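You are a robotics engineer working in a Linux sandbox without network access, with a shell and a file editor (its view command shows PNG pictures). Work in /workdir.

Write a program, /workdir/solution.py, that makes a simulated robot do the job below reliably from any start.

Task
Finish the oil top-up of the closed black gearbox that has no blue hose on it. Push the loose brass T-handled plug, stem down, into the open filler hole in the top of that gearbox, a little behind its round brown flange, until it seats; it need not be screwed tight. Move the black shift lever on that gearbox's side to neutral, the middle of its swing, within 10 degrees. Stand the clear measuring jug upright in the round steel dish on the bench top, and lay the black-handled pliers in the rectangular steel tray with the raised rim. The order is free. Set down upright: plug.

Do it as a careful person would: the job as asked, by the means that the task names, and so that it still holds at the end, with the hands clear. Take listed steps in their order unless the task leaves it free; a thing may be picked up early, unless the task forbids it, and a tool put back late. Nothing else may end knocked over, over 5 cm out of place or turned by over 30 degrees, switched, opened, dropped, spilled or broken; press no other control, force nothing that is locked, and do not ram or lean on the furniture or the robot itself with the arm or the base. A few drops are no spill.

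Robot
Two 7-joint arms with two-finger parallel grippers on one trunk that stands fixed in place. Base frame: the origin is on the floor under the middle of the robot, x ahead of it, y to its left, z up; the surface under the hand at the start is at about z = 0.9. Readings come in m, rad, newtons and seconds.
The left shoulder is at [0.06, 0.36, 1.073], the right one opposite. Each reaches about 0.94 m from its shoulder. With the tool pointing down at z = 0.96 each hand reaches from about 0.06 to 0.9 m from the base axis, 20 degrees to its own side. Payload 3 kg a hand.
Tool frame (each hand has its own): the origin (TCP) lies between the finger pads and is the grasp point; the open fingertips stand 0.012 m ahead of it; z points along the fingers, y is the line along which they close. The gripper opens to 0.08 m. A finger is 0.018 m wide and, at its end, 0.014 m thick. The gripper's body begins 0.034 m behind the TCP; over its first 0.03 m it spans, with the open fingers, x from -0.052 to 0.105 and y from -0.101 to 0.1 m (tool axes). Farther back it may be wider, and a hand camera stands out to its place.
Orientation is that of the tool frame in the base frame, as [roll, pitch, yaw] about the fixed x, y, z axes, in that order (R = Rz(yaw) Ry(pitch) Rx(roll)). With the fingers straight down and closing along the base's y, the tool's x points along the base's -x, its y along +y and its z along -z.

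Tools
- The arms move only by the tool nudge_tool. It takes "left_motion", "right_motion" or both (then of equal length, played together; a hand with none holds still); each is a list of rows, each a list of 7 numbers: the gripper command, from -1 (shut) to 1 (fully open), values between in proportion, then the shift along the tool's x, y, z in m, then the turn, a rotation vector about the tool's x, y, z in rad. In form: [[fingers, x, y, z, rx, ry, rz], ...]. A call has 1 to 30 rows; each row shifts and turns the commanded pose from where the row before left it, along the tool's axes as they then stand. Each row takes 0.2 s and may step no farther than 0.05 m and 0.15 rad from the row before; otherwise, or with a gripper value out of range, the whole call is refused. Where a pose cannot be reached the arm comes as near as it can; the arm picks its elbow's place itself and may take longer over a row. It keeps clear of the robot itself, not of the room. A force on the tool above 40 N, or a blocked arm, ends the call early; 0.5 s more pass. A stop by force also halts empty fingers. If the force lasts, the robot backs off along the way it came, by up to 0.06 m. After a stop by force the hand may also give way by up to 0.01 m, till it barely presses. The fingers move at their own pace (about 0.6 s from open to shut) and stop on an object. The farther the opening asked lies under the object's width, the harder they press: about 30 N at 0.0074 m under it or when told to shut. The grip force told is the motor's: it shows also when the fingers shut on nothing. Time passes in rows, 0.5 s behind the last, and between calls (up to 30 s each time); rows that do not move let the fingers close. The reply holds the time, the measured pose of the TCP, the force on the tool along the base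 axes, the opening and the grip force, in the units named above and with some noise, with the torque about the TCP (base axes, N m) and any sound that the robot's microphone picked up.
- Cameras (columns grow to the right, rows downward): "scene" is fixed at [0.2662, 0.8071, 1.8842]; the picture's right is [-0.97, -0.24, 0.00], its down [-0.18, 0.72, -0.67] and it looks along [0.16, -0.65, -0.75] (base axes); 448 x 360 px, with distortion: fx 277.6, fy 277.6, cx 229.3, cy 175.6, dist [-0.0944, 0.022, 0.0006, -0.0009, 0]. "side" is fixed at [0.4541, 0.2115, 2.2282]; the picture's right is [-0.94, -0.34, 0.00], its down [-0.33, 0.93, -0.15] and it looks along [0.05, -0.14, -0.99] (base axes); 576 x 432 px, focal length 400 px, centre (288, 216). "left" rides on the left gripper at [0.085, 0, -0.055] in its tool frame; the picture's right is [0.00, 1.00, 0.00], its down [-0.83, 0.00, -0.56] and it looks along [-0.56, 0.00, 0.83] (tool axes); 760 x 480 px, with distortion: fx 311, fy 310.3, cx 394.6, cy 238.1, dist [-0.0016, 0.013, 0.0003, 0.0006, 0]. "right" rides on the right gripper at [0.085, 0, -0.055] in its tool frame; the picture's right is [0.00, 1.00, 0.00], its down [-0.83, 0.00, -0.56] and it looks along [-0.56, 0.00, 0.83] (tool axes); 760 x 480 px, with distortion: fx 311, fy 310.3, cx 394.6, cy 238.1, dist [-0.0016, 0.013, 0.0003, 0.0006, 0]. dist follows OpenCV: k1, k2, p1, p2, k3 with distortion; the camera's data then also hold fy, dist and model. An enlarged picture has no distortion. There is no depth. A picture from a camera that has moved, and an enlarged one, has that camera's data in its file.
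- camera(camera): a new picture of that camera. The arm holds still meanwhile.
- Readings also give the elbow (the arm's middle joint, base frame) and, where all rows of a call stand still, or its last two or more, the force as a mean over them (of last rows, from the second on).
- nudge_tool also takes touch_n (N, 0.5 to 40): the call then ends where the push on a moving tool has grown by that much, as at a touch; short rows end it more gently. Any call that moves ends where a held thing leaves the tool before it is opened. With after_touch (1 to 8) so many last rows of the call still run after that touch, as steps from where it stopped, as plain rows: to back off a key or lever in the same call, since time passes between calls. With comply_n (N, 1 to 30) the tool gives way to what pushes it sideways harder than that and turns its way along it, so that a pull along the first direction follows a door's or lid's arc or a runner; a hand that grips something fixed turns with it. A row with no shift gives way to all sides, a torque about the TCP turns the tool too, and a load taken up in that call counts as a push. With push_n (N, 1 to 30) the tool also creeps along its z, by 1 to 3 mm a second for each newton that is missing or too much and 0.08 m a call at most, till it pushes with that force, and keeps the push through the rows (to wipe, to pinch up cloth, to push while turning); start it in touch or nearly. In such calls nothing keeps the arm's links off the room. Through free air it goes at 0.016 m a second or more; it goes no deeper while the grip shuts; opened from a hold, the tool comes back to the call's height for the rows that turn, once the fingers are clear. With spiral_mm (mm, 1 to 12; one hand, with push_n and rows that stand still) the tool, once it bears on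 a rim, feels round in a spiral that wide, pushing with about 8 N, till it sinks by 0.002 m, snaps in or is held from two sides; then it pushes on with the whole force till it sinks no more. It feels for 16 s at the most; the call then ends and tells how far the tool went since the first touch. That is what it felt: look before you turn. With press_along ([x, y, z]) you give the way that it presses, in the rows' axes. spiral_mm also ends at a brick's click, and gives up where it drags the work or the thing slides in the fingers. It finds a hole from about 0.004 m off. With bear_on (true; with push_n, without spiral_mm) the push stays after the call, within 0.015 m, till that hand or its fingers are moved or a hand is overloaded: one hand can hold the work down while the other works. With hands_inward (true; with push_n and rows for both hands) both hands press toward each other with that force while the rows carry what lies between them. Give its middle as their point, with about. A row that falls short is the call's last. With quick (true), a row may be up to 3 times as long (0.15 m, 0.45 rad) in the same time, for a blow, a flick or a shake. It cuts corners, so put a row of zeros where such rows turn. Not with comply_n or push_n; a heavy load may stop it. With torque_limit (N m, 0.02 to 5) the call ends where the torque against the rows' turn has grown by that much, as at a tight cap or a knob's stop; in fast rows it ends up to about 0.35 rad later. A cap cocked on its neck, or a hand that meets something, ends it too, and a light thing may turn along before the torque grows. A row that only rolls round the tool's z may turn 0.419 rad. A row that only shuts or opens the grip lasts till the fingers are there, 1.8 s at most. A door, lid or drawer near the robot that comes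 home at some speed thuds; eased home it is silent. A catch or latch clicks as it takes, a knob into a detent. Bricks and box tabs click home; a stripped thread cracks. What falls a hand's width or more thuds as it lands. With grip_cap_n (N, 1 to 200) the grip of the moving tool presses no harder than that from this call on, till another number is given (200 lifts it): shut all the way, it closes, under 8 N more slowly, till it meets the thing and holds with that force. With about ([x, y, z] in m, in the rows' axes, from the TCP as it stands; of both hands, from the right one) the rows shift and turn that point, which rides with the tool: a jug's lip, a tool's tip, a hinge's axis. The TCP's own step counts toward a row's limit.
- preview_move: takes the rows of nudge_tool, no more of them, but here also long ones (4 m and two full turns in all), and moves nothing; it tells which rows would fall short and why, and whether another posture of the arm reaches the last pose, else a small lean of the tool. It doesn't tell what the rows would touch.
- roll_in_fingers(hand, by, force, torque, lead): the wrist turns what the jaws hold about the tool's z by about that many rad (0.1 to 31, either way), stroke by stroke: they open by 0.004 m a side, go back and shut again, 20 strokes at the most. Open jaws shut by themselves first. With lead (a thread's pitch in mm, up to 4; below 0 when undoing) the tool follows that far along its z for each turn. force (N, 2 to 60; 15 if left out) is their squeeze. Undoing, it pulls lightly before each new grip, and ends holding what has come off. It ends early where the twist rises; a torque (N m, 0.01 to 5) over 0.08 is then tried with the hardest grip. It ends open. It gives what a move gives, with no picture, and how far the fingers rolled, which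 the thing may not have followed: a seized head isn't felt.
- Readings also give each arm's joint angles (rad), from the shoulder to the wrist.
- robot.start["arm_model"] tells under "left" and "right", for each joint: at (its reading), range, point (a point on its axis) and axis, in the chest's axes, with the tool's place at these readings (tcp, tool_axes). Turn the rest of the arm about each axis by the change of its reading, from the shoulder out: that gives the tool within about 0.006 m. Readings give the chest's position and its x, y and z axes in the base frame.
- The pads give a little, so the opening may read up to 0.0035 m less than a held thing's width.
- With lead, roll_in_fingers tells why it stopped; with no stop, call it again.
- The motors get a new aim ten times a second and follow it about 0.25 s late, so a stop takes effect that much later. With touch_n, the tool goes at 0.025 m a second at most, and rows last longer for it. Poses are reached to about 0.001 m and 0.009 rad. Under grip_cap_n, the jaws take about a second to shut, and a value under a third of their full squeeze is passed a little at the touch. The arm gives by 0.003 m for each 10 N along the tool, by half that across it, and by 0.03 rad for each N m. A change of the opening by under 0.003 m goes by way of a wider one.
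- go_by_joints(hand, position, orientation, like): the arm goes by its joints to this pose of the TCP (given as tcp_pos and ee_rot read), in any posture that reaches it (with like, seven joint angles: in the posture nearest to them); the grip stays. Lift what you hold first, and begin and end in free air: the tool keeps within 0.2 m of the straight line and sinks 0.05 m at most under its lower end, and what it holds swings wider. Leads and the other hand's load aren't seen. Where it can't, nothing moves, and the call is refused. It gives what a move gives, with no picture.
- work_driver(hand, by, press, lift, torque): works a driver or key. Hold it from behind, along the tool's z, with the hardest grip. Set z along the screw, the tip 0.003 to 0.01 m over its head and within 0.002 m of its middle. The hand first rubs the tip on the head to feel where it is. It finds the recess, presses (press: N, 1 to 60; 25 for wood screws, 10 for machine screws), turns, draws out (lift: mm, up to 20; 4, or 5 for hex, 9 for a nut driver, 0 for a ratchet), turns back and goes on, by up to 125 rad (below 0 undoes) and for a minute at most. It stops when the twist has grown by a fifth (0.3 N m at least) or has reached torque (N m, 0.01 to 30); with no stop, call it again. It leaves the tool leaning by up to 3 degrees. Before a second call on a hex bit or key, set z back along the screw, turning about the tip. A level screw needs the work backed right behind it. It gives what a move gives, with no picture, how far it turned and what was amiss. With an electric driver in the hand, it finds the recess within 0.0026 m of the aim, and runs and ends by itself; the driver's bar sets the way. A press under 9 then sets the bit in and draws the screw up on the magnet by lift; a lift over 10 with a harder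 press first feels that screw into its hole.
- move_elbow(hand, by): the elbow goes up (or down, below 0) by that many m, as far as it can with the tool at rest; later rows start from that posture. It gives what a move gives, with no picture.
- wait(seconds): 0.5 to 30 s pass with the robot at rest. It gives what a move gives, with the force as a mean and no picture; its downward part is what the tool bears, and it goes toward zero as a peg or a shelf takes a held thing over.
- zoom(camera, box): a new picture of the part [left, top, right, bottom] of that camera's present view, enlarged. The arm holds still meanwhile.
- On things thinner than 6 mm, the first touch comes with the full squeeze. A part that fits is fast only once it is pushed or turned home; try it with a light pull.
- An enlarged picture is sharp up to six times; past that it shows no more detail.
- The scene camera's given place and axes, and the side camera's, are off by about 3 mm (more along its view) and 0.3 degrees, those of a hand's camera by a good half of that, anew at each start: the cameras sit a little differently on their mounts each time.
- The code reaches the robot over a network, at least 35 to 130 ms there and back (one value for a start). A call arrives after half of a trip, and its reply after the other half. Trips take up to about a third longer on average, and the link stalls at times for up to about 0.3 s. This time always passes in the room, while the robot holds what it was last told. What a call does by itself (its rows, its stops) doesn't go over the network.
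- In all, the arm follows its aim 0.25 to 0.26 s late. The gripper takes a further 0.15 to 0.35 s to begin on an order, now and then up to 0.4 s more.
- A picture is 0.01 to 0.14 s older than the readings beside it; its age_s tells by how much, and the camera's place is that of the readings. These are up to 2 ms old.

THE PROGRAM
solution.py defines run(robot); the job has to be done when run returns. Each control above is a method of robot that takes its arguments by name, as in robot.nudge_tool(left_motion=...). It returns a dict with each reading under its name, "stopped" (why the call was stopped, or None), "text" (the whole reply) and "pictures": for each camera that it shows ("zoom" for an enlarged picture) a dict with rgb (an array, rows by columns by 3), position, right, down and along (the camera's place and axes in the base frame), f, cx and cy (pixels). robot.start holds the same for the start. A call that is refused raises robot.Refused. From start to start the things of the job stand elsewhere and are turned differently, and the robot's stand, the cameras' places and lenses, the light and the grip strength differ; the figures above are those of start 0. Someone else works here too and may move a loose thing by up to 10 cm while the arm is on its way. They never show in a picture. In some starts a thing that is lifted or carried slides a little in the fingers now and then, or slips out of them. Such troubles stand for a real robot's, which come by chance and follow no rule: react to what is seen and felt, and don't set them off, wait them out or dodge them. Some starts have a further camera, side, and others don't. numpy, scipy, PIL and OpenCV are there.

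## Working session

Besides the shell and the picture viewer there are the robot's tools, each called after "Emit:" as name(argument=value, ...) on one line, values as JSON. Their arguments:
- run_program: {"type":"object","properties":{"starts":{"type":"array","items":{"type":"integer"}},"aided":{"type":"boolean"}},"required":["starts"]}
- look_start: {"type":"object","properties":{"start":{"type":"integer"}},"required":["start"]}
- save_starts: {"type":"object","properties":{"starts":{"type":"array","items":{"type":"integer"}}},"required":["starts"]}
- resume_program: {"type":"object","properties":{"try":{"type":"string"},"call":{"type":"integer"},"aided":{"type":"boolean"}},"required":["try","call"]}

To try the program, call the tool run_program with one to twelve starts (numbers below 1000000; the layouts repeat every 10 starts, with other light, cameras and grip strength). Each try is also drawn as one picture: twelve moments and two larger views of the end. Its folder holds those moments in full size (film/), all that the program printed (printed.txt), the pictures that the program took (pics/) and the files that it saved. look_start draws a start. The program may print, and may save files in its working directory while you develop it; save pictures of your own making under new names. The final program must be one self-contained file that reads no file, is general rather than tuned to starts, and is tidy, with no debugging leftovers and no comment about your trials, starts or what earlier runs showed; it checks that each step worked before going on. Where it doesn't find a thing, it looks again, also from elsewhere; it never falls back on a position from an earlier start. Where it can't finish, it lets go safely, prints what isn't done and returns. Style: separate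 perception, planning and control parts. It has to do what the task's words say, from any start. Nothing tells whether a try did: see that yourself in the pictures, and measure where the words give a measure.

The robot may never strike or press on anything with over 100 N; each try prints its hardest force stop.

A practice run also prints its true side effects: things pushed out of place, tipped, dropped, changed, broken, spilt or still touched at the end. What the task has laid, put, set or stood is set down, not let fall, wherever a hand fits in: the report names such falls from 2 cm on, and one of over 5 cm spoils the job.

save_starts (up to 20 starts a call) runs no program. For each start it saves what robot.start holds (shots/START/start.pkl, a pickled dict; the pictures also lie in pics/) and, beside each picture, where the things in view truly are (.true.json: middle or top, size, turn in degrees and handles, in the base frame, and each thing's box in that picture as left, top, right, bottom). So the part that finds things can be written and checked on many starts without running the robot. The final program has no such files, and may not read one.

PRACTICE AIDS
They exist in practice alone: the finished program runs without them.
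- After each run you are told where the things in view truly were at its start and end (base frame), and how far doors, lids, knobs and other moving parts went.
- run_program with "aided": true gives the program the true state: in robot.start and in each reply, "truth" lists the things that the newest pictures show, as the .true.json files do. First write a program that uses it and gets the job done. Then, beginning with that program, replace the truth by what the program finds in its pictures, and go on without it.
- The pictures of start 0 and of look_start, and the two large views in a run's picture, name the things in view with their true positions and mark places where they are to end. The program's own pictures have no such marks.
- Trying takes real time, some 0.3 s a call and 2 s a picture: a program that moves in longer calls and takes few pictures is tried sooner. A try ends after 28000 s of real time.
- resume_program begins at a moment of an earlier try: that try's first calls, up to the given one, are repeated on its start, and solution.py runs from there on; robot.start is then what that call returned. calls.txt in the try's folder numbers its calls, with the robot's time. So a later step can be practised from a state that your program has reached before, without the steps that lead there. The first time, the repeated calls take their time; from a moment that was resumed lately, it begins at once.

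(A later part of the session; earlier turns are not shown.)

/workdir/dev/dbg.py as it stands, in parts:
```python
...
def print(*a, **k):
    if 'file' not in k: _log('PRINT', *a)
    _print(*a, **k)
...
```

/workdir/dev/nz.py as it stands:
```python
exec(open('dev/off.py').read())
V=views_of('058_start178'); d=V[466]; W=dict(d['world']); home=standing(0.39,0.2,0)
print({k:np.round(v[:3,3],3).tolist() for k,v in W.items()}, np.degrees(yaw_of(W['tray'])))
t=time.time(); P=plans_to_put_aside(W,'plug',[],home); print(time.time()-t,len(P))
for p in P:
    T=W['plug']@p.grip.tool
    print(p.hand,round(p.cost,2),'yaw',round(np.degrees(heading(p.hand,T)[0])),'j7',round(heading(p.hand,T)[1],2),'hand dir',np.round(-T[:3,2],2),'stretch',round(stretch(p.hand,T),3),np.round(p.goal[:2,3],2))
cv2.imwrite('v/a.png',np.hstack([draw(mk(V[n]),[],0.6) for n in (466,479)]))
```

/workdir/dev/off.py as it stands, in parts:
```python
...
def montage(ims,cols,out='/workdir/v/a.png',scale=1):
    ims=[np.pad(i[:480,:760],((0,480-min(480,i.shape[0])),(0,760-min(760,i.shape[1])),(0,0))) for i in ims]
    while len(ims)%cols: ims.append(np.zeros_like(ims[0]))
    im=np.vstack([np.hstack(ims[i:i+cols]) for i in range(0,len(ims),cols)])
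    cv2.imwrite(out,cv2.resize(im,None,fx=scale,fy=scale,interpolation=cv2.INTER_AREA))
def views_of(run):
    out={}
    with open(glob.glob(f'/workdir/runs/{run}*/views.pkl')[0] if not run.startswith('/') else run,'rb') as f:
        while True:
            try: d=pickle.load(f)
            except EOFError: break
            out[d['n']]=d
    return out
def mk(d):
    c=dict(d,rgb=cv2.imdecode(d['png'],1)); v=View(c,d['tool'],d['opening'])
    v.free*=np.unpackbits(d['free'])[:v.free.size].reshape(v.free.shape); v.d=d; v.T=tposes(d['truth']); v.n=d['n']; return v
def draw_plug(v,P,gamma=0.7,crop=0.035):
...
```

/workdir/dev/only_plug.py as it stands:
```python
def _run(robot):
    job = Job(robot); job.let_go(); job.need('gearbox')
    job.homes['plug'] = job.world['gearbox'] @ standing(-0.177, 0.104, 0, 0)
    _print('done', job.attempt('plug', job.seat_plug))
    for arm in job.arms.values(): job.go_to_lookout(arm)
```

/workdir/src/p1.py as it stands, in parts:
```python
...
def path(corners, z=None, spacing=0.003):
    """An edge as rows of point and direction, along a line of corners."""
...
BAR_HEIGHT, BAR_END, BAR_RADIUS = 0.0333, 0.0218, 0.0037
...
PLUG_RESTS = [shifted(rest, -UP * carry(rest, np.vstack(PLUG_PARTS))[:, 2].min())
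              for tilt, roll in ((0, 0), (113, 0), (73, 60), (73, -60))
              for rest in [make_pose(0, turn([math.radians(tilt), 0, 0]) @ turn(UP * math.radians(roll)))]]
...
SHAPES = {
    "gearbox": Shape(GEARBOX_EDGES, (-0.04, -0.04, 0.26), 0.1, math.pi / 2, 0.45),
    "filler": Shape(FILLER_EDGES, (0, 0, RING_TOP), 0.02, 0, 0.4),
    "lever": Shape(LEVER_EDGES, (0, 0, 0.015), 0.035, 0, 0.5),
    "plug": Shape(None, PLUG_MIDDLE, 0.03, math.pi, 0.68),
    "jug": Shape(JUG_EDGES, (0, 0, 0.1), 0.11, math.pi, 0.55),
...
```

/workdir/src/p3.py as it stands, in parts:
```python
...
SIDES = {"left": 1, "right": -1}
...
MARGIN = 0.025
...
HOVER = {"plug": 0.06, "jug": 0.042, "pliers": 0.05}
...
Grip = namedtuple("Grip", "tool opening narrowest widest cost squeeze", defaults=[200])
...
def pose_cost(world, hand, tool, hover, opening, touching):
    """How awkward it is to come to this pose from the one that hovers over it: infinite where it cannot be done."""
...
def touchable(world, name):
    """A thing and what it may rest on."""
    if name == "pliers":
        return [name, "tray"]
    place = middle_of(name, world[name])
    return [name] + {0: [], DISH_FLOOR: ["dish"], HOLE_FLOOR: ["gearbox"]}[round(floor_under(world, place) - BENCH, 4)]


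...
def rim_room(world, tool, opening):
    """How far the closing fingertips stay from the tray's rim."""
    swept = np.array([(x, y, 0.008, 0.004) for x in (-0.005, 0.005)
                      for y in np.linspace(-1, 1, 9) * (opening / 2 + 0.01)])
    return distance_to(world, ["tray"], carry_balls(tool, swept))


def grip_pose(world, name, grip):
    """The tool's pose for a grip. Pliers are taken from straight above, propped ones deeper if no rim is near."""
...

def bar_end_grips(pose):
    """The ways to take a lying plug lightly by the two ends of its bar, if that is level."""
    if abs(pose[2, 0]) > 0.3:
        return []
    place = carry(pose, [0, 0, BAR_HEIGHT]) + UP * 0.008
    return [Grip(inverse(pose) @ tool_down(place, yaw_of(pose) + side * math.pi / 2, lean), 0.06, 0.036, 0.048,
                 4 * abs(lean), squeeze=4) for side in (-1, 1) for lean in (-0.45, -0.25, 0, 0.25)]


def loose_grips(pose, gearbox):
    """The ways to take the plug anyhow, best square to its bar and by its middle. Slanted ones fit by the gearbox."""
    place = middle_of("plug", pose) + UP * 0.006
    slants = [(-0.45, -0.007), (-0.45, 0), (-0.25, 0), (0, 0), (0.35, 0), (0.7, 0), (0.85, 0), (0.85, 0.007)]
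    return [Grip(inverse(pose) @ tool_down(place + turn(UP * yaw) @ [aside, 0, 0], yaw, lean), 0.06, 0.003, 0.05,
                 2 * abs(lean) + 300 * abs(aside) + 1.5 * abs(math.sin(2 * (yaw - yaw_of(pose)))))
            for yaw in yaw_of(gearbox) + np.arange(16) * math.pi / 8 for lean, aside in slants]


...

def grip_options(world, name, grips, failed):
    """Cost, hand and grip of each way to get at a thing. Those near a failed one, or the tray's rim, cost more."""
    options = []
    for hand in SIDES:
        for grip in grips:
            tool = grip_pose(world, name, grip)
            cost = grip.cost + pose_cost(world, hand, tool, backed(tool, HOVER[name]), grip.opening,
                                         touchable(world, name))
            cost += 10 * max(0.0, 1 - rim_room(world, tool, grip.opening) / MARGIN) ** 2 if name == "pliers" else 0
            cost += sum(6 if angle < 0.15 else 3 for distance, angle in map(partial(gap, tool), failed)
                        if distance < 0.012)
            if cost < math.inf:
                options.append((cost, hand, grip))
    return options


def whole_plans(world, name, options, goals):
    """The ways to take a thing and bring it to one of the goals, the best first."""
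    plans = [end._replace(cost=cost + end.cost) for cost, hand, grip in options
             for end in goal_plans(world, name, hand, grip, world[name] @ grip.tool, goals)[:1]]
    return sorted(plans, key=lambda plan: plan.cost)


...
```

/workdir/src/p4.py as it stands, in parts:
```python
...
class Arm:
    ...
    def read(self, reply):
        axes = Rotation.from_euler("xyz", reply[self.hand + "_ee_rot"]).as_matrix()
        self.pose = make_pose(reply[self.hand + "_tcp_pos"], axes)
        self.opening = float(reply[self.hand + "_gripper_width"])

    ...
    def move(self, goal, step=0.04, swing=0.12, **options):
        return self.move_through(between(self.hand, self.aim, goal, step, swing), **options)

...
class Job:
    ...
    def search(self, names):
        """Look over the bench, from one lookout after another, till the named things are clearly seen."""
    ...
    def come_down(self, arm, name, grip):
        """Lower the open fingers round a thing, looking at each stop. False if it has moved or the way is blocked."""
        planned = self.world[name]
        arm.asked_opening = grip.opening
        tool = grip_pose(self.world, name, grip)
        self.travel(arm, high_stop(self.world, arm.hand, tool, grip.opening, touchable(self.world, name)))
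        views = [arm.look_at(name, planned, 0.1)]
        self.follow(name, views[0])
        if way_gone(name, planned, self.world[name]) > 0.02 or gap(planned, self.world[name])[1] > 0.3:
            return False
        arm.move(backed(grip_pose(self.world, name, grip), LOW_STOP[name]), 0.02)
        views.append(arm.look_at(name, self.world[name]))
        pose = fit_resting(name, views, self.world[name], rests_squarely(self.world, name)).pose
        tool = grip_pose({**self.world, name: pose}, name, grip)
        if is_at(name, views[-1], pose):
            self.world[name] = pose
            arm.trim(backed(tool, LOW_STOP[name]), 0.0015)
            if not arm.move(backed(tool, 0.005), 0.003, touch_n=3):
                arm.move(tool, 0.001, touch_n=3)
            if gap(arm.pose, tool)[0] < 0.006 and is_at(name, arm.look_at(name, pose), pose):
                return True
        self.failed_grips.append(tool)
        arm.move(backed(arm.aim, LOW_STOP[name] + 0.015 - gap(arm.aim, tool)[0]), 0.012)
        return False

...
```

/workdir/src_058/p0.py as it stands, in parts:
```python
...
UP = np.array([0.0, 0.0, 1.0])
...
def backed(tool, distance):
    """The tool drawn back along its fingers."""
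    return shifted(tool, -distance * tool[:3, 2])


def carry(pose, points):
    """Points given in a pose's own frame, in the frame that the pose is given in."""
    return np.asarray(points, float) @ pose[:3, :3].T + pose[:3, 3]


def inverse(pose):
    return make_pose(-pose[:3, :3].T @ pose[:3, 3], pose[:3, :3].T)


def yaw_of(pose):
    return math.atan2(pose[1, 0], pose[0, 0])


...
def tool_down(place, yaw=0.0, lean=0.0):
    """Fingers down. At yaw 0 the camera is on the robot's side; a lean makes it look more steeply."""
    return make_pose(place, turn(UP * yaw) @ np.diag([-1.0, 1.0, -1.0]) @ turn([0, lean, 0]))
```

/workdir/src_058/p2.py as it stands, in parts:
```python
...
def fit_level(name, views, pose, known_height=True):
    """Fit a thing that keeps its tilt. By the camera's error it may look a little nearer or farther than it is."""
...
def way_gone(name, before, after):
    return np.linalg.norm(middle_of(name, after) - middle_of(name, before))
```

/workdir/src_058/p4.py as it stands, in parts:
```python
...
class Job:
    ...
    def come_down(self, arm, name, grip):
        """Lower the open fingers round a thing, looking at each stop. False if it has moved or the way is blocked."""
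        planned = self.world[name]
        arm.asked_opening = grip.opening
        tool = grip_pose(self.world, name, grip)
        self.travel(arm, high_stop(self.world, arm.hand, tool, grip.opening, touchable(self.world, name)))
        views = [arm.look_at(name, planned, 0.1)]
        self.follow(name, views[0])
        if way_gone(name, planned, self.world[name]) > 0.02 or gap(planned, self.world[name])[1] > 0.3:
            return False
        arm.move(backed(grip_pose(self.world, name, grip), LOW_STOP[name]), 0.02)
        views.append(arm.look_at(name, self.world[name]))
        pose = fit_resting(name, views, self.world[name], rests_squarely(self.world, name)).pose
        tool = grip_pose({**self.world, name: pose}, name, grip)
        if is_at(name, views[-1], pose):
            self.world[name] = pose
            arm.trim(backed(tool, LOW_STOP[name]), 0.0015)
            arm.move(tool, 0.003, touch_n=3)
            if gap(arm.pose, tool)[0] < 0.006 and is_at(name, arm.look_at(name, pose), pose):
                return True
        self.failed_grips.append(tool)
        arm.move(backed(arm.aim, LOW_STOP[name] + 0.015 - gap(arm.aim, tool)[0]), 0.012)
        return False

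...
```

View /workdir/runs/061_start178/film.png

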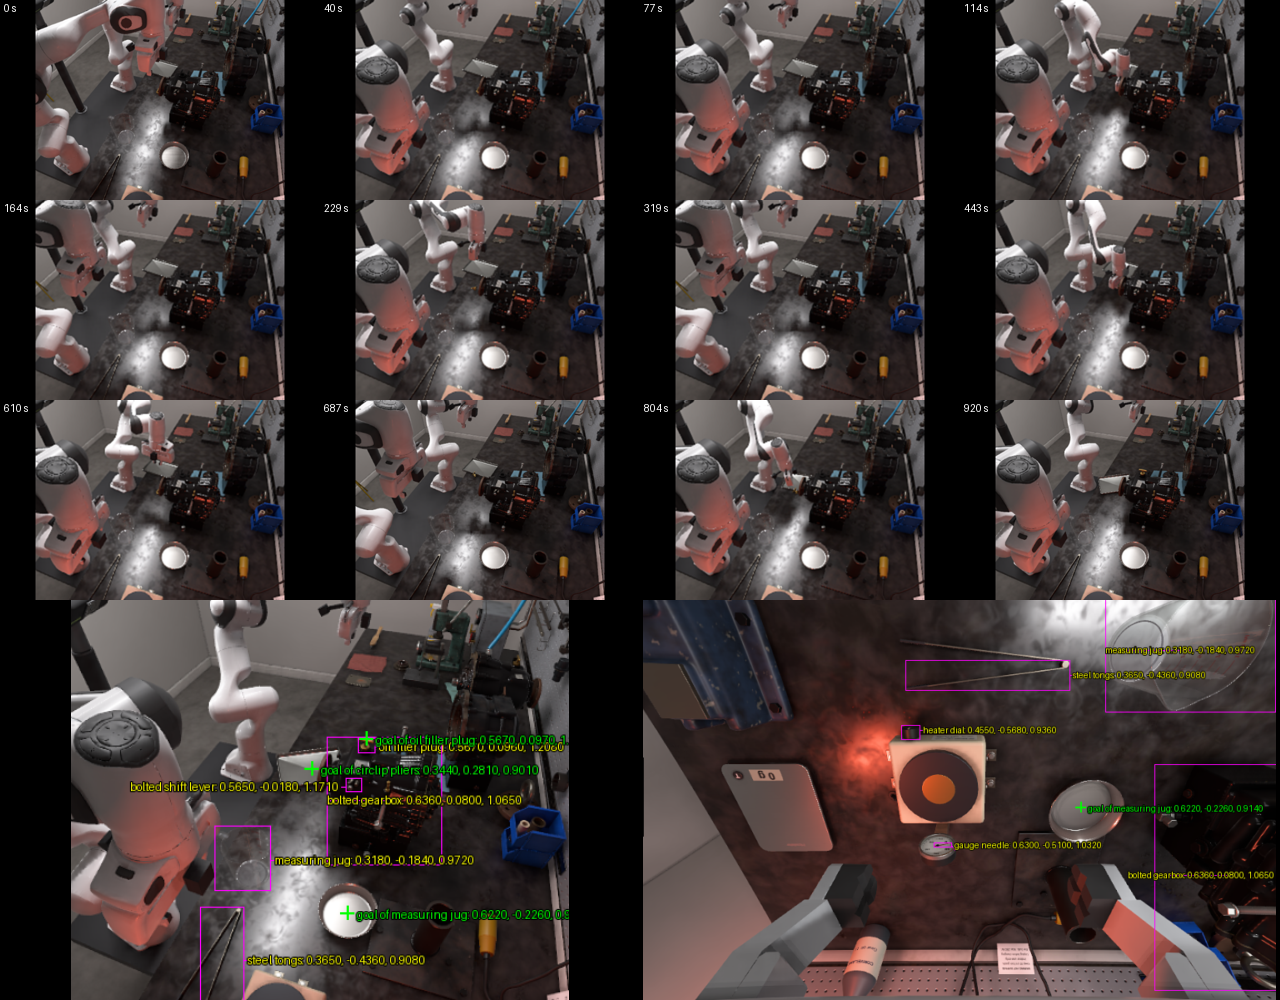

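```bash
cd /workdir && python - <<'E'
p='/workdir/src/p3.py'; s=open(p).read()
old=s[s.index('def grip_options'):s.index('def whole_plans')]
new='''def grip_options(world, name, grips, failed):
    """Cost, hand and grip of each way to get at a thing. Those near a failed one, or the tray's rim, cost more."""
    options = []
    for grip in grips:
        tool = grip_pose(world, name, grip)
        room = rim_room(world, tool, grip.opening)
        if name == "plug" and room < 0:
            continue
        cost = grip.cost + 10 * max(0.0, 1 - room / MARGIN) ** 2
        cost += sum(6 if angle < 0.15 else 3 for distance, angle in map(partial(gap, tool), failed) if distance < 0.012)
        hover, touching = backed(tool, HOVER[name]), touchable(world, name)
        options += [(cost + pose_cost(world, hand, tool, hover, grip.opening, touching), hand, grip) for hand in SIDES]
    return [option for option in options if option[0] < math.inf]


'''
open(p,'w').write(s.replace(old,new))
E
sed -i '$d' dev/nz.py; python dev/nz.py; grep -h "40 N" runs/05[89]*/log.txt | cut -c1-100; grep -h -B1 "grip_cap_n': 4}" runs/05[6789]*/log.txt runs/06*/log.txt | grep -c . ; for f in runs/05[6789]*/log.txt runs/06*/log.txt; do grep -v "  fit\|sight" $f | grep -B2 "grip_cap_n': 4}" | grep touch_n | tail -20 | cut -c1-110; done | awk '{print}' | head -70
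```

```text
{'gearbox': [0.567, 0.096, 0.9], 'jug': [0.332, -0.187, 0.9], 'dish': [0.622, -0.226, 0.9], 'tray': [0.318, 0.469, 0.9], 'pliers': [0.509, 0.428, 0.9], 'plug': [0.313, 0.354, 0.909]} 172.0
0.07725095748901367 1
right 19.36 yaw 90 j7 -0.33 hand dir [-0.   -0.43  0.9 ] stretch 0.594 [0.4  0.19]
[208 367.6]    mv l 12 {'touch_n': 3} [ 0.4496 -0.0118  0.9143] w 0.06 j7 0.023 STOP stopped in row 
[684 1088.7]    mv l 12 {'touch_n': 3} [0.391  0.1017 0.9123] w 0.0599 j7 -0.984 STOP stopped in row
[ 75 283.5]    mv l 6 {'touch_n': 3} [0.4636 0.1916 0.9142] w 0.0596 j7 0.419 STOP stopped in row 5 
65
[ 92 148.4]    mv l 12 {'touch_n': 3} [0.377  0.0487 0.9124] w 0.0598 j7 -0.97 STOP touch 
[208 367.6]    mv l 12 {'touch_n': 3} [ 0.4496 -0.0118  0.9143] w 0.06 j7 0.023 STOP stopped in row 12 (left h
[258 439.5]    mv r 12 {'touch_n': 3} [ 0.2905 -0.1646  0.9123] w 0.0598 j7 -0.333 STOP touch 
[ 85 138.9]    mv l 12 {'touch_n': 3} [0.4417 0.1838 0.9124] w 0.0605 j7 -1.086  
[ 95 160.3]    mv l 12 {'touch_n': 3} [0.3864 0.021  0.9131] w 0.0602 j7 0.794  
[214 370.8]    mv l 12 {'touch_n': 3} [0.4799 0.0504 0.913 ] w 0.0597 j7 0.305  
[287 484.6]    mv r 12 {'touch_n': 3} [ 0.4313 -0.0105  0.9141] w 0.0599 j7 0.0 STOP touch 
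[423 697.5]    mv l 12 {'touch_n': 3} [ 0.4291 -0.0208  0.9143] w 0.0599 j7 -1.677 STOP touch 
[474 773.6]    mv l 12 {'touch_n': 3} [0.6355 0.0316 0.9142] w 0.0602 j7 -0.817 STOP touch 
[684 1088.7]    mv l 12 {'touch_n': 3} [0.391  0.1017 0.9123] w 0.0599 j7 -0.984 STOP stopped in row 12 (left 
[747 1198.2]    mv l 12 {'touch_n': 3} [0.5075 0.0861 0.9124] w 0.0595 j7 0.552  
[807 1297.9]    mv l 12 {'touch_n': 3} [0.3632 0.0095 0.9125] w 0.0594 j7 0.983 STOP touch 
[ 57  89.8]    mv l 12 {'touch_n': 3} [0.4124 0.267  0.9126] w 0.0595 j7 -1.253 STOP touch 
[122 183.6]    mv l 12 {'touch_n': 3} [0.4145 0.3066 0.9123] w 0.0599 j7 -1.063 STOP touch 
[174 260.1]    mv l 12 {'touch_n': 3} [0.3442 0.2447 0.9124] w 0.0599 j7 -0.279 STOP touch 
[243 362.3]    mv l 12 {'touch_n': 3} [0.4013 0.1919 0.913 ] w 0.0597 j7 0.426  
[291 433.0]    mv l 12 {'touch_n': 3} [0.3824 0.2485 0.9127] w 0.0596 j7 0.424  
[339 501.9]    mv l 12 {'touch_n': 3} [0.3652 0.2382 0.9123] w 0.0595 j7 -0.426 STOP touch 
[382 559.5]    mv l 12 {'touch_n': 3} [0.4203 0.1933 0.9124] w 0.0594 j7 0.433  
[ 74 282.0]    mv l 11 {'touch_n': 3} [0.4623 0.1925 0.9162] w 0.0596 j7 0.4  
[ 75 283.5]    mv l 6 {'touch_n': 3} [0.4636 0.1916 0.9142] w 0.0596 j7 0.419 STOP stopped in row 5 (left hand
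[ 75 619.6]    mv r 10 {'touch_n': 3} [0.4528 0.0027 0.9167] w 0.0601 j7 0.353  
[ 76 621.2]    mv r 5 {'touch_n': 3} [0.4524 0.0022 0.9144] w 0.06 j7 0.353 STOP touch 
[105 846.7]    mv l 10 {'touch_n': 3} [0.3528 0.1105 0.917 ] w 0.0598 j7 -0.201  
[106 848.3]    mv l 5 {'touch_n': 3} [0.3525 0.1092 0.9145] w 0.0598 j7 -0.199 STOP touch 
```

```bash
cd /workdir && python - <<'E'
p='/workdir/src/p4.py'; s=open(p).read()
s=s.replace('''            if not arm.move(backed(tool, 0.005), 0.003, touch_n=3):
                arm.move(tool, 0.001, touch_n=3)
''','''            arm.move(tool, 0.003, touch_n=3)
''')
open(p,'w').write(s)
p='/workdir/src/p3.py'; s=open(p).read()
old=s[s.index('def bar_end_grips'):s.index('def loose_grips')]
new='''def bar_end_grips(pose):
    """The ways to take a lying plug lightly by the ends of its level bar, with the fingertips just off the bench."""
    if abs(pose[2, 0]) > 0.3:
        return []
    bar = carry(pose, UP * BAR_HEIGHT)
    tools = [(tool_down(bar + UP * (0.009 + 0.007 * abs(lean)), yaw_of(pose) + side * math.pi / 2, lean), 4 * abs(lean))
             for side in (-1, 1) for lean in (-0.45, -0.25, 0, 0.25)]
    return [Grip(inverse(pose) @ tool, 0.06, 0.036, 0.048, cost, squeeze=4) for tool, cost in tools]


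'''
open(p,'w').write(s.replace(old,new))
E
./build.sh dev/only_plug.py; python - <<'E'
exec(open('/workdir/dev/off.py').read())
print(carry(PLUG_RESTS[1],UP*BAR_HEIGHT))
E
```

```text
[ 0.     -0.0307  0.0037]
```

Emit:
resume_program(try="058_start178", call=457, aided=true)

```text
start 178: the program ran to its end; ended at 1031 s after 229 calls; force stops 0; side effects: none; picture: runs/062_start178/film.png
truly, at the start (base frame, m): oil filler plug middle [0.39, 0.2, 0.918], turned -90.0 degrees; bolted gearbox middle [0.636, 0.08, 1.065], turned 90.0 degrees; bolted shift lever middle [0.565, -0.018, 1.171], turned to 31.9 degrees (shut -32.0, open 32.0); measuring jug middle [0.318, -0.184, 0.972], turned 169.0 degrees; parts dish top [0.622, -0.226, 0.914], turned 16.0 degrees; circlip pliers middle [0.522, 0.419, 0.905], turned -90.0 degrees; drying tray top [0.318, 0.469, 0.901], turned 172.0 degrees; bolt shank middle [0.65, -0.07, 1.148], slid to 0.0 (shut 0.0, open 0.063); inner mounting bolt middle [0.65, -0.107, 1.148], turned to 0.0 degrees (shut 0.0, open 14283.0); bolted output coupling middle [0.47, 0.06, 1.112], turned to 0.0 degrees (shut 0.0, open 360.0); bolt shank middle [0.65, 0.257, 1.149], slid to 0.0 (shut 0.0, open 0.042); outer mounting bolt middle [0.65, 0.283, 1.149], turned to 0.0 degrees (shut 0.0, open 9474.0); clutch spring middle [0.812, 0.347, 1.189], turned -82.0 degrees; clutch spring middle [0.815, 0.325, 1.165], turned -82.0 degrees; bolted input shaft middle [0.796, 0.06, 1.112], turned to 0.0 degrees (shut 0.0, open 360.0); clutch spring middle [0.817, 0.315, 1.142], turned -82.0 degrees
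truly, at the end (base frame, m): oil filler plug middle [0.567, 0.096, 1.208], turned -179.0 degrees; bolted gearbox middle [0.636, 0.08, 1.065], turned 90.0 degrees; bolted shift lever middle [0.565, -0.018, 1.171], turned to 32.0 degrees (shut -32.0, open 32.0); measuring jug middle [0.318, -0.184, 0.972], turned 169.0 degrees; parts dish top [0.622, -0.226, 0.914], turned 16.0 degrees; circlip pliers middle [0.521, 0.42, 0.905], turned -91.0 degrees; drying tray top [0.318, 0.469, 0.901], turned 172.0 degrees; outer mounting bolt middle [0.65, 0.283, 1.149], turned to 0.0 degrees (shut 0.0, open 9474.0); bolt shank middle [0.65, 0.257, 1.149], slid to 0.0 (shut 0.0, open 0.042); gauge needle middle [0.63, -0.51, 1.032], turned to 26.9 degrees (shut 0.0, open 270.0); clutch spring middle [0.796, 0.463, 1.174], turned -82.0 degrees; heater dial middle [0.455, -0.568, 0.936], turned to 0.0 degrees (shut 0.0, open 90.0); clutch spring middle [0.794, 0.476, 1.15], turned -82.0 degrees; steel tongs middle [0.365, -0.436, 0.908], turned -90.0 degrees; pliers handle middle [0.492, 0.439, 0.906], turned to -0.0 degrees (shut 0.0, open 14.0); drying tray middle [0.318, 0.469, 0.909], turned 172.0 degrees
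truly, parts that move: bolted shift lever turns from -32 (shut) to 32 (open) degrees: 31.9 at the start, 31.9 to 32 on the way, 32 at the end; bolt shank slides from 0 (shut) to 63 (open) mm: 0 at the start, 0 to 0 on the way, 0 at the end; inner mounting bolt turns from 0 (shut) to 14283 (open) degrees: 0 at the start, 0 to 0 on the way, 0 at the end; bolted output coupling turns from 0 (shut) to 360 (open) degrees: 0 at the start, 0 to 0 on the way, 0 at the end; bolt shank slides from 0 (shut) to 42 (open) mm: 0 at the start, 0 to 0 on the way, 0 at the end; outer mounting bolt turns from 0 (shut) to 9474 (open) degrees: 0 at the start, 0 to 0 on the way, 0 at the end; bolted input shaft turns from 0 (shut) to 360 (open) degrees: 0 at the start, 0 to 0 on the way, 0 at the end; pliers handle turns from 0 (shut) to 14 (open) degrees: -0 at the start, -0 to -0 on the way, -0 at the end
plug: the fingers do not get round the plug
done True
```

```bash
cd /workdir && grep -v "  fit \|sight" runs/062_start178/log.txt | cut -c1-170 | head -120
```

```text
[ 12 710.3]    mv l 5  [0.4703 0.2001 1.3707] w 0.0802 j7 0.469  
[ 13 712.6]    mv r 5  [ 0.4681 -0.1999  1.37  ] w 0.0799 j7 0.344  
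[ 16 712.6] plans_to_goal plug 0 [] 0.0s
[ 16 712.6] plans_to_stand plug 0 [] 0.0s
[ 16 712.6] plans_to_put_aside plug 2 [('r', 16.6, 90), ('r', 17.39, 90)] 0.1s
[ 17 716.8]    mv l 7  [0.4205 0.46   1.331 ] w 0.0802 j7 0.122  
[ 19 722.3]    mv r 16  [0.3015 0.273  1.3699] w 0.0598 j7 -0.339  
[ 20 724.4]    mv r 7  [0.3001 0.2725 1.1008] w 0.0598 j7 -0.463  
[ 21 725.8]    mv r 3  [0.3    0.3122 1.0194] w 0.0598 j7 -0.363  
[ 23 728.2]    mv r 4  [0.3023 0.3409 0.9522] w 0.0598 j7 -0.316  
[ 25 730.6]    mv r 1  [0.3036 0.3372 0.9514] w 0.0598 j7 -0.328  
[ 26 733.6]    mv r 12 {'touch_n': 3} [0.3033 0.3524 0.9186] w 0.0598 j7 -0.309  
[ 28 735.4]    mv r 5  [0.3042 0.3301 0.9632] w 0.0598 j7 -0.337  
[ 28 735.4] plans_to_goal plug 0 [] 0.0s
[ 28 735.4] plans_to_stand plug 0 [] 0.0s
[ 28 735.4] plans_to_put_aside plug 12 [('l', 13.19, 68), ('r', 13.72, 90), ('l', 14.21, 68), ('l', 14.47, -111)] 0.1s
[ 29 736.8]    mv r 3  [0.304  0.2909 1.0454] w 0.0598 j7 -0.412  
[ 30 739.0]    mv r 8  [0.3021 0.2905 1.3289] w 0.0598 j7 -0.335  
[ 31 743.6]    mv r 20  [ 0.4177 -0.4604  1.3292] w 0.0598 j7 -0.152  
[ 33 747.1]    mv l 14  [0.3317 0.4245 1.3302] w 0.0601 j7 1.208  
[ 34 749.6]    mv l 9  [0.3304 0.4252 1.0056] w 0.0601 j7 0.826  
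[ 36 752.0]    mv l 4  [0.3128 0.3856 0.9478] w 0.0601 j7 0.815  
[ 38 753.7]    mv l 1  [0.3126 0.3843 0.947 ] w 0.0601 j7 0.799  
[ 39 755.8]    mv l 12 {'touch_n': 3} [0.309  0.3739 0.9332] w 0.0601 j7 0.785 STOP touch 
[ 40 757.0]    mv l 3  [0.3166 0.3935 0.958 ] w 0.0601 j7 0.799  
[ 40 757.0] plans_to_goal plug 0 [] 0.0s
[ 40 757.0] plans_to_stand plug 0 [] 0.0s
[ 40 757.0] plans_to_put_aside plug 10 [('l', 19.44, 68), ('r', 20.38, 90), ('l', 21.26, 68), ('l', 21.26, -111)] 0.1s
[ 42 758.0]    mv l 1  [0.3162 0.3932 0.9927] w 0.0601 j7 0.866  
[ 43 759.0]    mv l 2  [0.3346 0.4408 0.9932] w 0.0601 j7 0.663  
[ 45 761.4]    mv l 4  [0.3138 0.3881 0.9429] w 0.0601 j7 0.649  
[ 47 764.3]    mv l 12 {'touch_n': 3} [0.3098 0.377  0.9327] w 0.0601 j7 0.641 STOP touch 
[ 48 765.5]    mv l 3  [0.3178 0.3991 0.9529] w 0.0601 j7 0.651  
[ 48 765.5] plans_to_goal plug 0 [] 0.0s
[ 48 765.5] plans_to_stand plug 0 [] 0.0s
[ 48 765.5] plans_to_put_aside plug 10 [('r', 23.3, 90), ('l', 24.19, 68), ('l', 24.19, -111), ('l', 24.28, -111)] 0.1s
[ 49 766.8]    mv l 3  [0.3447 0.4616 1.0118] w 0.0601 j7 0.639  
[ 50 769.0]    mv l 8  [0.3427 0.4635 1.3305] w 0.0601 j7 1.105  
[ 51 772.6]    mv l 15  [0.4201 0.4618 1.3297] w 0.0601 j7 0.122  
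[ 53 777.8]    mv l 12  [0.3296 0.429  1.3305] w 0.0601 j7 1.229  
[ 54 779.5]    mv l 6  [0.3297 0.4287 1.107 ] w 0.0601 j7 1.122  
[ 55 780.7]    mv l 3  [0.3186 0.3989 1.0235] w 0.0601 j7 1.131  
[ 57 783.1]    mv l 4  [0.308  0.3751 0.9534] w 0.0601 j7 1.115  
[ 59 786.4]    mv l 12 {'touch_n': 3} [0.3062 0.3677 0.9329] w 0.0601 j7 1.356 STOP touch 
[ 60 787.8]    mv l 4  [0.3106 0.3796 0.9664] w 0.0601 j7 1.36  
[ 60 787.8] plans_to_goal plug 0 [] 0.0s
[ 60 787.8] plans_to_stand plug 0 [] 0.0s
[ 60 787.8] plans_to_put_aside plug 10 [('r', 25.95, 90), ('l', 26.82, -111), ('l', 26.94, -111), ('l', 27.74, 68)] 0.1s
[ 61 789.1]    mv l 3  [0.321  0.4087 1.0518] w 0.0601 j7 1.354  
[ 62 791.1]    mv l 7  [0.3211 0.4099 1.3294] w 0.0601 j7 1.48  
[ 63 794.0]    mv l 12  [0.4188 0.46   1.3304] w 0.0601 j7 0.36  
[ 65 800.1]    mv l 18  [0.3212 0.4089 1.33  ] w 0.0601 j7 -0.878  
[ 66 801.9]    mv l 6  [0.3205 0.4093 1.1134] w 0.0601 j7 -1.276  
[ 67 803.1]    mv l 3  [0.3117 0.3888 1.027 ] w 0.0601 j7 -1.365  
[ 69 805.4]    mv l 4  [0.3084 0.3745 0.9542] w 0.0601 j7 -1.365  
[ 71 808.8]    mv l 12 {'touch_n': 3} [0.3069 0.37   0.9321] w 0.0601 j7 -1.361 STOP touch 
[ 72 810.2]    mv l 4  [0.3099 0.3784 0.9679] w 0.0601 j7 -1.379  
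[ 72 810.2] plans_to_goal plug 0 [] 0.0s
[ 72 810.2] plans_to_stand plug 0 [] 0.0s
[ 72 810.2] plans_to_put_aside plug 3 [('l', 27.53, -89), ('r', 29.45, 90), ('r', 36.0, 90)] 0.1s
[ 74 811.4]    mv l 2  [0.3096 0.3783 1.0194] w 0.0601 j7 -1.354  
[ 75 813.0]    mv l 5  [0.3059 0.4138 1.019 ] w 0.0601 j7 -1.241  
[ 77 815.3]    mv l 4  [0.3051 0.3813 0.9515] w 0.0601 j7 -1.255  
[ 79 817.0]    mv l 2  [0.3056 0.3878 0.9653] w 0.0601 j7 -1.262  
[ 79 817.0] plans_to_goal plug 0 [] 0.0s
[ 79 817.0] plans_to_stand plug 0 [] 0.0s
[ 79 817.0] plans_to_put_aside plug 3 [('r', 31.66, 90), ('l', 32.88, -89), ('r', 38.41, 90)] 0.1s
[ 80 819.8]    mv l 10  [0.3054 0.389  1.3317] w 0.0601 j7 -1.021  
[ 81 823.7]    mv l 17  [0.4204 0.4603 1.331 ] w 0.0601 j7 -0.012  
[ 83 829.6]    mv l 17  [0.3041 0.4127 1.3305] w 0.0601 j7 -1.038  
[ 84 831.8]    mv l 8  [0.3028 0.4137 1.0186] w 0.0601 j7 -1.269  
[ 86 834.0]    mv l 4  [0.3056 0.3813 0.9516] w 0.0601 j7 -1.257  
[ 88 835.8]    mv l 2  [0.3046 0.3879 0.9652] w 0.0601 j7 -1.264  
[ 88 835.8] plans_to_goal plug 0 [] 0.0s
[ 88 835.8] plans_to_stand plug 0 [] 0.0s
[ 88 835.8] plans_to_put_aside plug 3 [('r', 34.65, 90), ('l', 38.86, -89), ('r', 41.4, 90)] 0.1s
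[ 89 838.5]    mv l 10  [0.3048 0.3861 1.33  ] w 0.0601 j7 -1.018  
[ 90 842.7]    mv l 17  [0.4197 0.4589 1.3302] w 0.0601 j7 -0.021  
[ 92 848.6]    mv l 17  [0.3041 0.4124 1.3308] w 0.0601 j7 -1.054  
[ 93 850.8]    mv l 8  [0.3047 0.4131 1.019 ] w 0.0601 j7 -1.292  
[ 95 853.0]    mv l 4  [0.3051 0.3809 0.9517] w 0.0601 j7 -1.276  
[ 97 854.8]    mv l 2  [0.3045 0.3876 0.9651] w 0.0601 j7 -1.274  
[ 97 854.8] PRINT plug: the fingers do not get round the plug
[ 98 855.8]    mv l 1 {'grip_cap_n': 200} [0.3045 0.3876 0.9651] w 0.0751 j7 -1.279  
[ 99 858.6]    mv l 11 {'touch_n': 8} [0.3049 0.41   1.015 ] w 0.0751 j7 -1.286  
[100 861.0]    mv l 9  [0.3052 0.4111 1.3703] w 0.0751 j7 -1.08  
[101 865.0]    mv l 17  [0.3099 0.2681 1.3701] w 0.0751 j7 0.316  
[102 866.8]    mv r 6  [ 0.3081 -0.2693  1.3681] w 0.0598 j7 0.241  
[103 868.0]    mv r 1 {'grip_cap_n': 200} [ 0.3083 -0.2696  1.3682] w 0.0798 j7 0.239  
[106 868.0] plans_to_goal plug 0 [] 0.0s
[106 868.0] plans_to_stand plug 0 [] 0.0s
[106 868.0] plans_to_put_aside plug 2 [('r', 37.58, 90), ('r', 44.38, 90)] 0.1s
[107 871.9]    mv l 6  [0.4189 0.4597 1.3294] w 0.0751 j7 -0.101  
[109 877.3]    mv r 17  [0.3033 0.2726 1.3681] w 0.0601 j7 -0.318  
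[110 879.5]    mv r 7  [0.3036 0.2737 1.0974] w 0.0601 j7 -0.426  
[111 880.6]    mv r 3  [0.3034 0.3125 1.0178] w 0.0601 j7 -0.312  
[113 883.0]    mv r 4  [0.3064 0.3418 0.9506] w 0.0601 j7 -0.262  
[115 884.6]    mv r 1  [0.3051 0.3362 0.9515] w 0.0601 j7 -0.274  
[116 887.6]    mv r 12 {'touch_n': 3} [0.305  0.3508 0.9202] w 0.0601 j7 -0.255  
[118 889.4]    mv r 5  [0.3057 0.3296 0.9643] w 0.0601 j7 -0.279  
[118 889.4] plans_to_goal plug 0 [] 0.0s
[118 889.4] plans_to_stand plug 0 [] 0.0s
[118 889.4] plans_to_put_aside plug 12 [('r', 34.81, 90), ('r', 37.66, 90), ('l', 38.76, -111), ('r', 40.0, 90)] 0.1s
[120 890.7]    mv r 2  [0.3056 0.3292 1.0171] w 0.0601 j7 -0.297  
[121 891.5]    mv r 1  [0.3059 0.3039 1.0172] w 0.0601 j7 -0.337  
[123 893.9]    mv r 4  [0.3046 0.3404 0.9513] w 0.0601 j7 -0.234  
[125 895.5]    mv r 1  [0.3044 0.3375 0.9521] w 0.0601 j7 -0.23  
[126 898.5]    mv r 12 {'touch_n': 3} [0.3041 0.352  0.9201] w 0.0601 j7 -0.209  
[128 900.3]    mv r 5  [0.3043 0.3312 0.9645] w 0.0601 j7 -0.239  
[128 900.3] plans_to_goal plug 0 [] 0.0s
[128 900.3] plans_to_stand plug 0 [] 0.0s
[128 900.3] plans_to_put_aside plug 12 [('r', 40.96, 90), ('r', 40.98, 90), ('l', 42.13, -111), ('r', 43.36, 90)] 0.1s
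[130 901.6]    mv r 2  [0.3053 0.3311 1.019 ] w 0.0601 j7 -0.26  
[131 902.4]    mv r 1  [0.3061 0.3048 1.0187] w 0.0601 j7 -0.333  
[133 904.7]    mv r 4  [0.3057 0.3405 0.9513] w 0.0601 j7 -0.293  
[135 906.4]    mv r 1  [0.3046 0.3374 0.9526] w 0.0601 j7 -0.29  
[136 909.4]    mv r 12 {'touch_n': 3} [0.304  0.3522 0.9204] w 0.0601 j7 -0.271  
[138 911.2]    mv r 5  [0.304  0.3307 0.9647] w 0.0601 j7 -0.298  
[138 911.2] plans_to_goal plug 0 [] 0.0s
[138 911.2] plans_to_stand plug 0 [] 0.0s
```

```bash
cd /workdir && grep -E "^\[ ?(22|24|27|117|114) " runs/062_start178/log.txt | cut -c1-150; cat > dev/z1.py <<'E'
exec(open('dev/off.py').read())
V=views_of('062_start178'); ims=[]
for n in (22,24,27,117):
    v=mk(V[n]); ims.append(draw_plug(v,V[n]['world']['plug']))
montage(ims,2,scale=0.8)
E
python dev/z1.py
```

```text
[ 22 725.8] sight 1 [0.8, 0.63, 0.61, 0.56] plug (0.3152,0.3504,0.9090) y-166 t73 err[ 11.2 -14.6  24. ] -3 0.5s
[ 22 725.8]   fit [22] 0.80 plug (0.3151,0.3507,0.9090) y-166 t73 err[ 11.1 -14.3  24. ] -3
[ 22 725.8]   fit [22] 0.83 plug (0.3153,0.3574,0.9039) y-165 t73 err[11.3 -7.6 18.9] -2
[ 22 725.8]   fit [22] 0.80 plug (0.3148,0.3505,0.9090) y-167 t73 err[ 10.8 -14.5  24. ] -4
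[ 22 725.8]   fit [22] 0.83 plug (0.3152,0.3566,0.9044) y-165 t73 err[11.2 -8.4 19.4] -2
[ 22 725.8]   fit [22] 0.85 plug (0.3148,0.3604,0.9030) y-154 t78 err[10.8 -4.6 18. ] 9
[ 22 725.8]   fit [22] 0.85 plug (0.3142,0.3581,0.9052) y-154 t80 err[10.2 -6.9 20.2] 9
[ 22 725.8]   fit [22] 0.81 plug (0.3129,0.3503,0.9107) y-162 t80 err[  8.9 -14.7  25.7] 1
[ 24 728.2]   fit [22, 24] 0.78 plug (0.3140,0.3507,0.9090) y-170 t73 err[ 10.  -14.3  24. ] -7
[ 24 728.2]   fit [22, 24] 0.82 plug (0.3151,0.3564,0.9050) y-164 t73 err[11.1 -8.6 20. ] -1
[ 24 728.2]   fit [22, 24] 0.82 plug (0.3148,0.3554,0.9060) y-161 t75 err[10.8 -9.6 21. ] 2
[ 24 728.2]   fit [22, 24] 0.81 plug (0.3126,0.3518,0.9111) y-155 t83 err[  8.6 -13.2  26.1] 8
[ 24 728.2]   fit [22, 24] 0.76 plug (0.3106,0.3434,0.9181) y-152 t89 err[  6.6 -21.6  33.1] 11
[ 24 728.2]   fit [24] 0.76 plug (0.3129,0.3485,0.9090) y-172 t73 err[  8.9 -16.5  24. ] -9
[ 24 728.2]   fit [24] 0.81 plug (0.3137,0.3536,0.9064) y-169 t73 err[  9.7 -11.4  21.4] -6
[ 27 733.6]   fit [27] 0.64 plug (0.3124,0.3482,0.9090) y-175 t73 err[  8.4 -16.8  24. ] -12
[ 27 733.6]   fit [27] 0.71 plug (0.3142,0.3494,0.9059) y-167 t73 err[ 10.2 -15.6  20.9] -4
[114 883.0]   fit [112, 114] 0.76 plug (0.3149,0.3509,0.9090) y-168 t73 err[ 10.9 -14.1  24. ] -5
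[114 883.0]   fit [112, 114] 0.81 plug (0.3153,0.3568,0.9049) y-164 t73 err[11.3 -8.2 19.9] -1
[114 883.0]   fit [112, 114] 0.81 plug (0.3154,0.3567,0.9052) y-162 t74 err[11.4 -8.3 20.2] 1
[114 883.0]   fit [112, 114] 0.76 plug (0.3113,0.3490,0.9136) y-156 t86 err[  7.3 -16.   28.6] 7
[114 883.0]   fit [112, 114] 0.71 plug (0.3103,0.3416,0.9176) y-157 t87 err[  6.3 -23.4  32.6] 6
[114 883.0]   fit [114] 0.75 plug (0.3143,0.3482,0.9090) y-170 t73 err[ 10.3 -16.8  24. ] -7
[114 883.0]   fit [114] 0.81 plug (0.3153,0.3567,0.9052) y-164 t73 err[11.3 -8.3 20.2] -1
[117 887.6]   fit [117] 0.67 plug (0.3104,0.3508,0.9090) y-179 t73 err[  6.4 -14.2  24. ] -16
[117 887.6]   fit [117] 0.72 plug (0.3128,0.3495,0.9062) y-170 t73 err[  8.8 -15.5  21.2] -7
```

View /workdir/v/a.png

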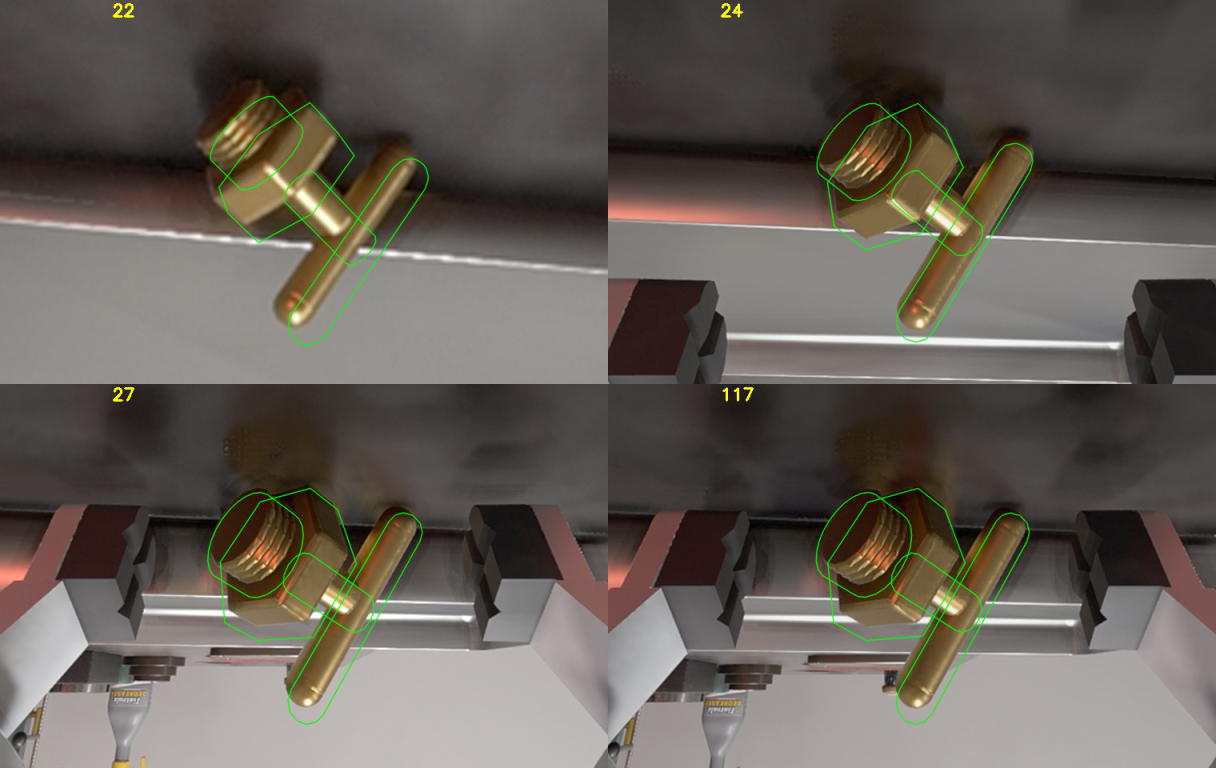

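```bash
cd /workdir && cat > dev/z2.py <<'E'
exec(open('dev/off.py').read())
import re,os
R=[]
for run in sorted(glob.glob('runs/05[79]_*')+glob.glob('runs/06*')+glob.glob('runs/058_start178')):
    L=open(run+'/log.txt').read().split('\n'); V=views_of(os.path.abspath(run)+'/views.pkl')
    for a,b in zip(L,L[1:]):
        m=re.search(r"  fit \[(\d+)\] \S+ (\w+)",b)
        if "'touch_n': 3" in a and m and int(m[1]) in V:
            d=V[int(m[1])]; name=m[2]
            if name not in d['world']: continue
            v=mk(d); P=d['world'][name]
            o=fit_level(name,[v],P); n=fit_level(name,[v],P,False)
            R.append((name,run[5:],d['n'],o.score,1e3*way_gone(name,P,o.pose),n.score,1e3*way_gone(name,P,n.pose)))
for name in('jug','pliers','plug'):
    A=np.array([r[3:] for r in R if r[0]==name]); lim=1e3*(0.005+SHAPES[name].radius/10)
    print(name,len(A),'limit',lim,0.75*SHAPES[name].least_score,'old',A[:,0].min().round(2),np.sort(A[:,1])[-6:].round(1),'new',A[:,2].min().round(2),np.sort(A[:,3])[-6:].round(1))
    print([ (r[1],r[2],*np.round(r[3:],2)) for r in R if r[0]==name and max(r[4],r[6])>0.8*lim])
E
python dev/z2.py | sed 's/np.float64//g'
```

```text
Traceback (most recent call last):
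  File "/workdir/dev/z2.py", line 5, in <module>
    L=open(run+'/log.txt').read().split('\n'); V=views_of(os.path.abspath(run)+'/views.pkl')
      ~~~~^^^^^^^^^^^^^^^^
FileNotFoundError: [Errno 2] No such file or directory: 'runs/057_start170/log.txt'
```

```bash
cd /workdir && sed -i "s#for run in sorted(.*#for run in [f[:-8] for f in sorted(glob.glob('runs/0[56]*/log.txt'))]:#" dev/z2.py && sed -i "s#    L=open#    if not os.path.exists(run+'/views.pkl'): continue\n    L=open#" dev/z2.py && time python dev/z2.py | sed 's/np.float64//g'
```

```text
jug 110 limit 16.0 0.41250000000000003 old 0.49 [3.2 3.3 3.3 3.3 3.4 3.5] new 0.49 [6.  6.  6.1 6.1 6.2 6.6]
[]Traceback (most recent call last):
  File "/workdir/dev/z2.py", line 17, in <module>
    print(name,len(A),'limit',lim,0.75*SHAPES[name].least_score,'old',A[:,0].min().round(2),np.sort(A[:,1])[-6:].round(1),'new',A[:,2].min().round(2),np.sort(A[:,3])[-6:].round(1))
                                                                      ~^^^^^
IndexError: too many indices for array: array is 1-dimensional, but 2 were indexed

real	0m41.102s
user	0m39.157s
sys	0m1.233s
```

```bash
cd /workdir && sed -i "s#runs/0\[56\]\*/log.txt#runs/0[3456]*/log.txt#; s#if name not in d\['world'\]: continue#if name not in d['world'] or name=='jug' or d['opening']<0.02: continue#; s#for name in('jug','pliers','plug')#for name in('pliers','plug')#" dev/z2.py && time python dev/z2.py | sed 's/np.float64//g'
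```

```text
pliers 198 limit 15.0 0.39 old 0.3 [8.  8.3 8.3 8.4 8.5 8.7] new 0.34 [ 6.8  7.2  8.   8.4 10.1 11.4]
[]
plug 91 limit 8.0 0.51 old 0.53 [10.5 11.  11.3 12.4 14.1 14.5] new 0.53 [ 8.4  8.5  8.6  9.4 10.1 25.2]
[('058_start167', 68, (0.7), (0.8), (0.7), (8.47)), ('058_start177', 31, (0.73), (9.6), (0.78), (8.34)), ('058_start177', 43, (0.68), (10.52), (0.75), (9.39)), ('058_start177', 55, (0.74), (8.75), (0.79), (7.7)), ('060_start167', 26, (0.67), (10.32), (0.67), (3.2)), ('060_start167', 37, (0.68), (1.39), (0.68), (8.36)), ('060_start167', 99, (0.69), (8.94), (0.68), (3.37)), ('061_start178', 28, (0.8), (5.22), (0.8), (10.06)), ('061_start178', 66, (0.71), (14.46), (0.71), (25.22)), ('062_start178', 27, (0.71), (14.13), (0.71), (4.15)), ('062_start178', 117, (0.72), (10.97), (0.72), (4.73)), ('062_start178', 127, (0.71), (12.39), (0.71), (4.18)), ('062_start178', 137, (0.71), (11.27), (0.71), (4.78)), ('062_start178', 147, (0.85), (0.44), (0.85), (8.59))]
real	1m10.416s
user	1m3.653s
sys	0m2.513s
```

```bash
cd /workdir && sed -i "s#o=fit_level(name,\[v\],P); n=fit_level(name,\[v\],P,False)#o=fit_level(name,[v],P); s=middle_of(name,P)-v.eye; lat=np.linalg.norm(np.cross(middle_of(name,o.pose)-v.eye,s))/np.linalg.norm(s)#; s#n.score,1e3\*way_gone(name,P,n.pose)#o.score,1e3*lat#; s# or name=='jug'##; s#for name in('pliers','plug')#for name in('jug','pliers','plug')#" dev/z2.py && time python dev/z2.py | sed 's/np.float64//g'
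```

```text
jug 232 limit 16.0 0.41250000000000003 old 0.39 [3.8 3.9 4.  5.5 6.4 8.8] new 0.39 [2.4 2.5 2.6 2.7 2.9 3.9]
[]
pliers 198 limit 15.0 0.39 old 0.3 [8.  8.3 8.3 8.4 8.5 8.7] new 0.3 [4.  4.1 4.1 4.1 4.2 5.7]
[]
plug 91 limit 8.0 0.51 old 0.53 [10.5 11.  11.3 12.4 14.1 14.5] new 0.53 [2.3 5.2 5.2 6.3 6.7 7.3]
[('058_start177', 31, (0.73), (9.6), (0.73), (7.27)), ('058_start177', 43, (0.68), (10.52), (0.68), (6.31)), ('058_start177', 55, (0.74), (8.75), (0.74), (6.71)), ('060_start167', 26, (0.67), (10.32), (0.67), (2.15)), ('060_start167', 99, (0.69), (8.94), (0.69), (5.21)), ('061_start178', 66, (0.71), (14.46), (0.71), (5.24)), ('062_start178', 27, (0.71), (14.13), (0.71), (2.2)), ('062_start178', 117, (0.72), (10.97), (0.72), (2.1)), ('062_start178', 127, (0.71), (12.39), (0.71), (2.17)), ('062_start178', 137, (0.71), (11.27), (0.71), (1.93))]
real	0m48.308s
user	0m47.048s
sys	0m1.156s
```

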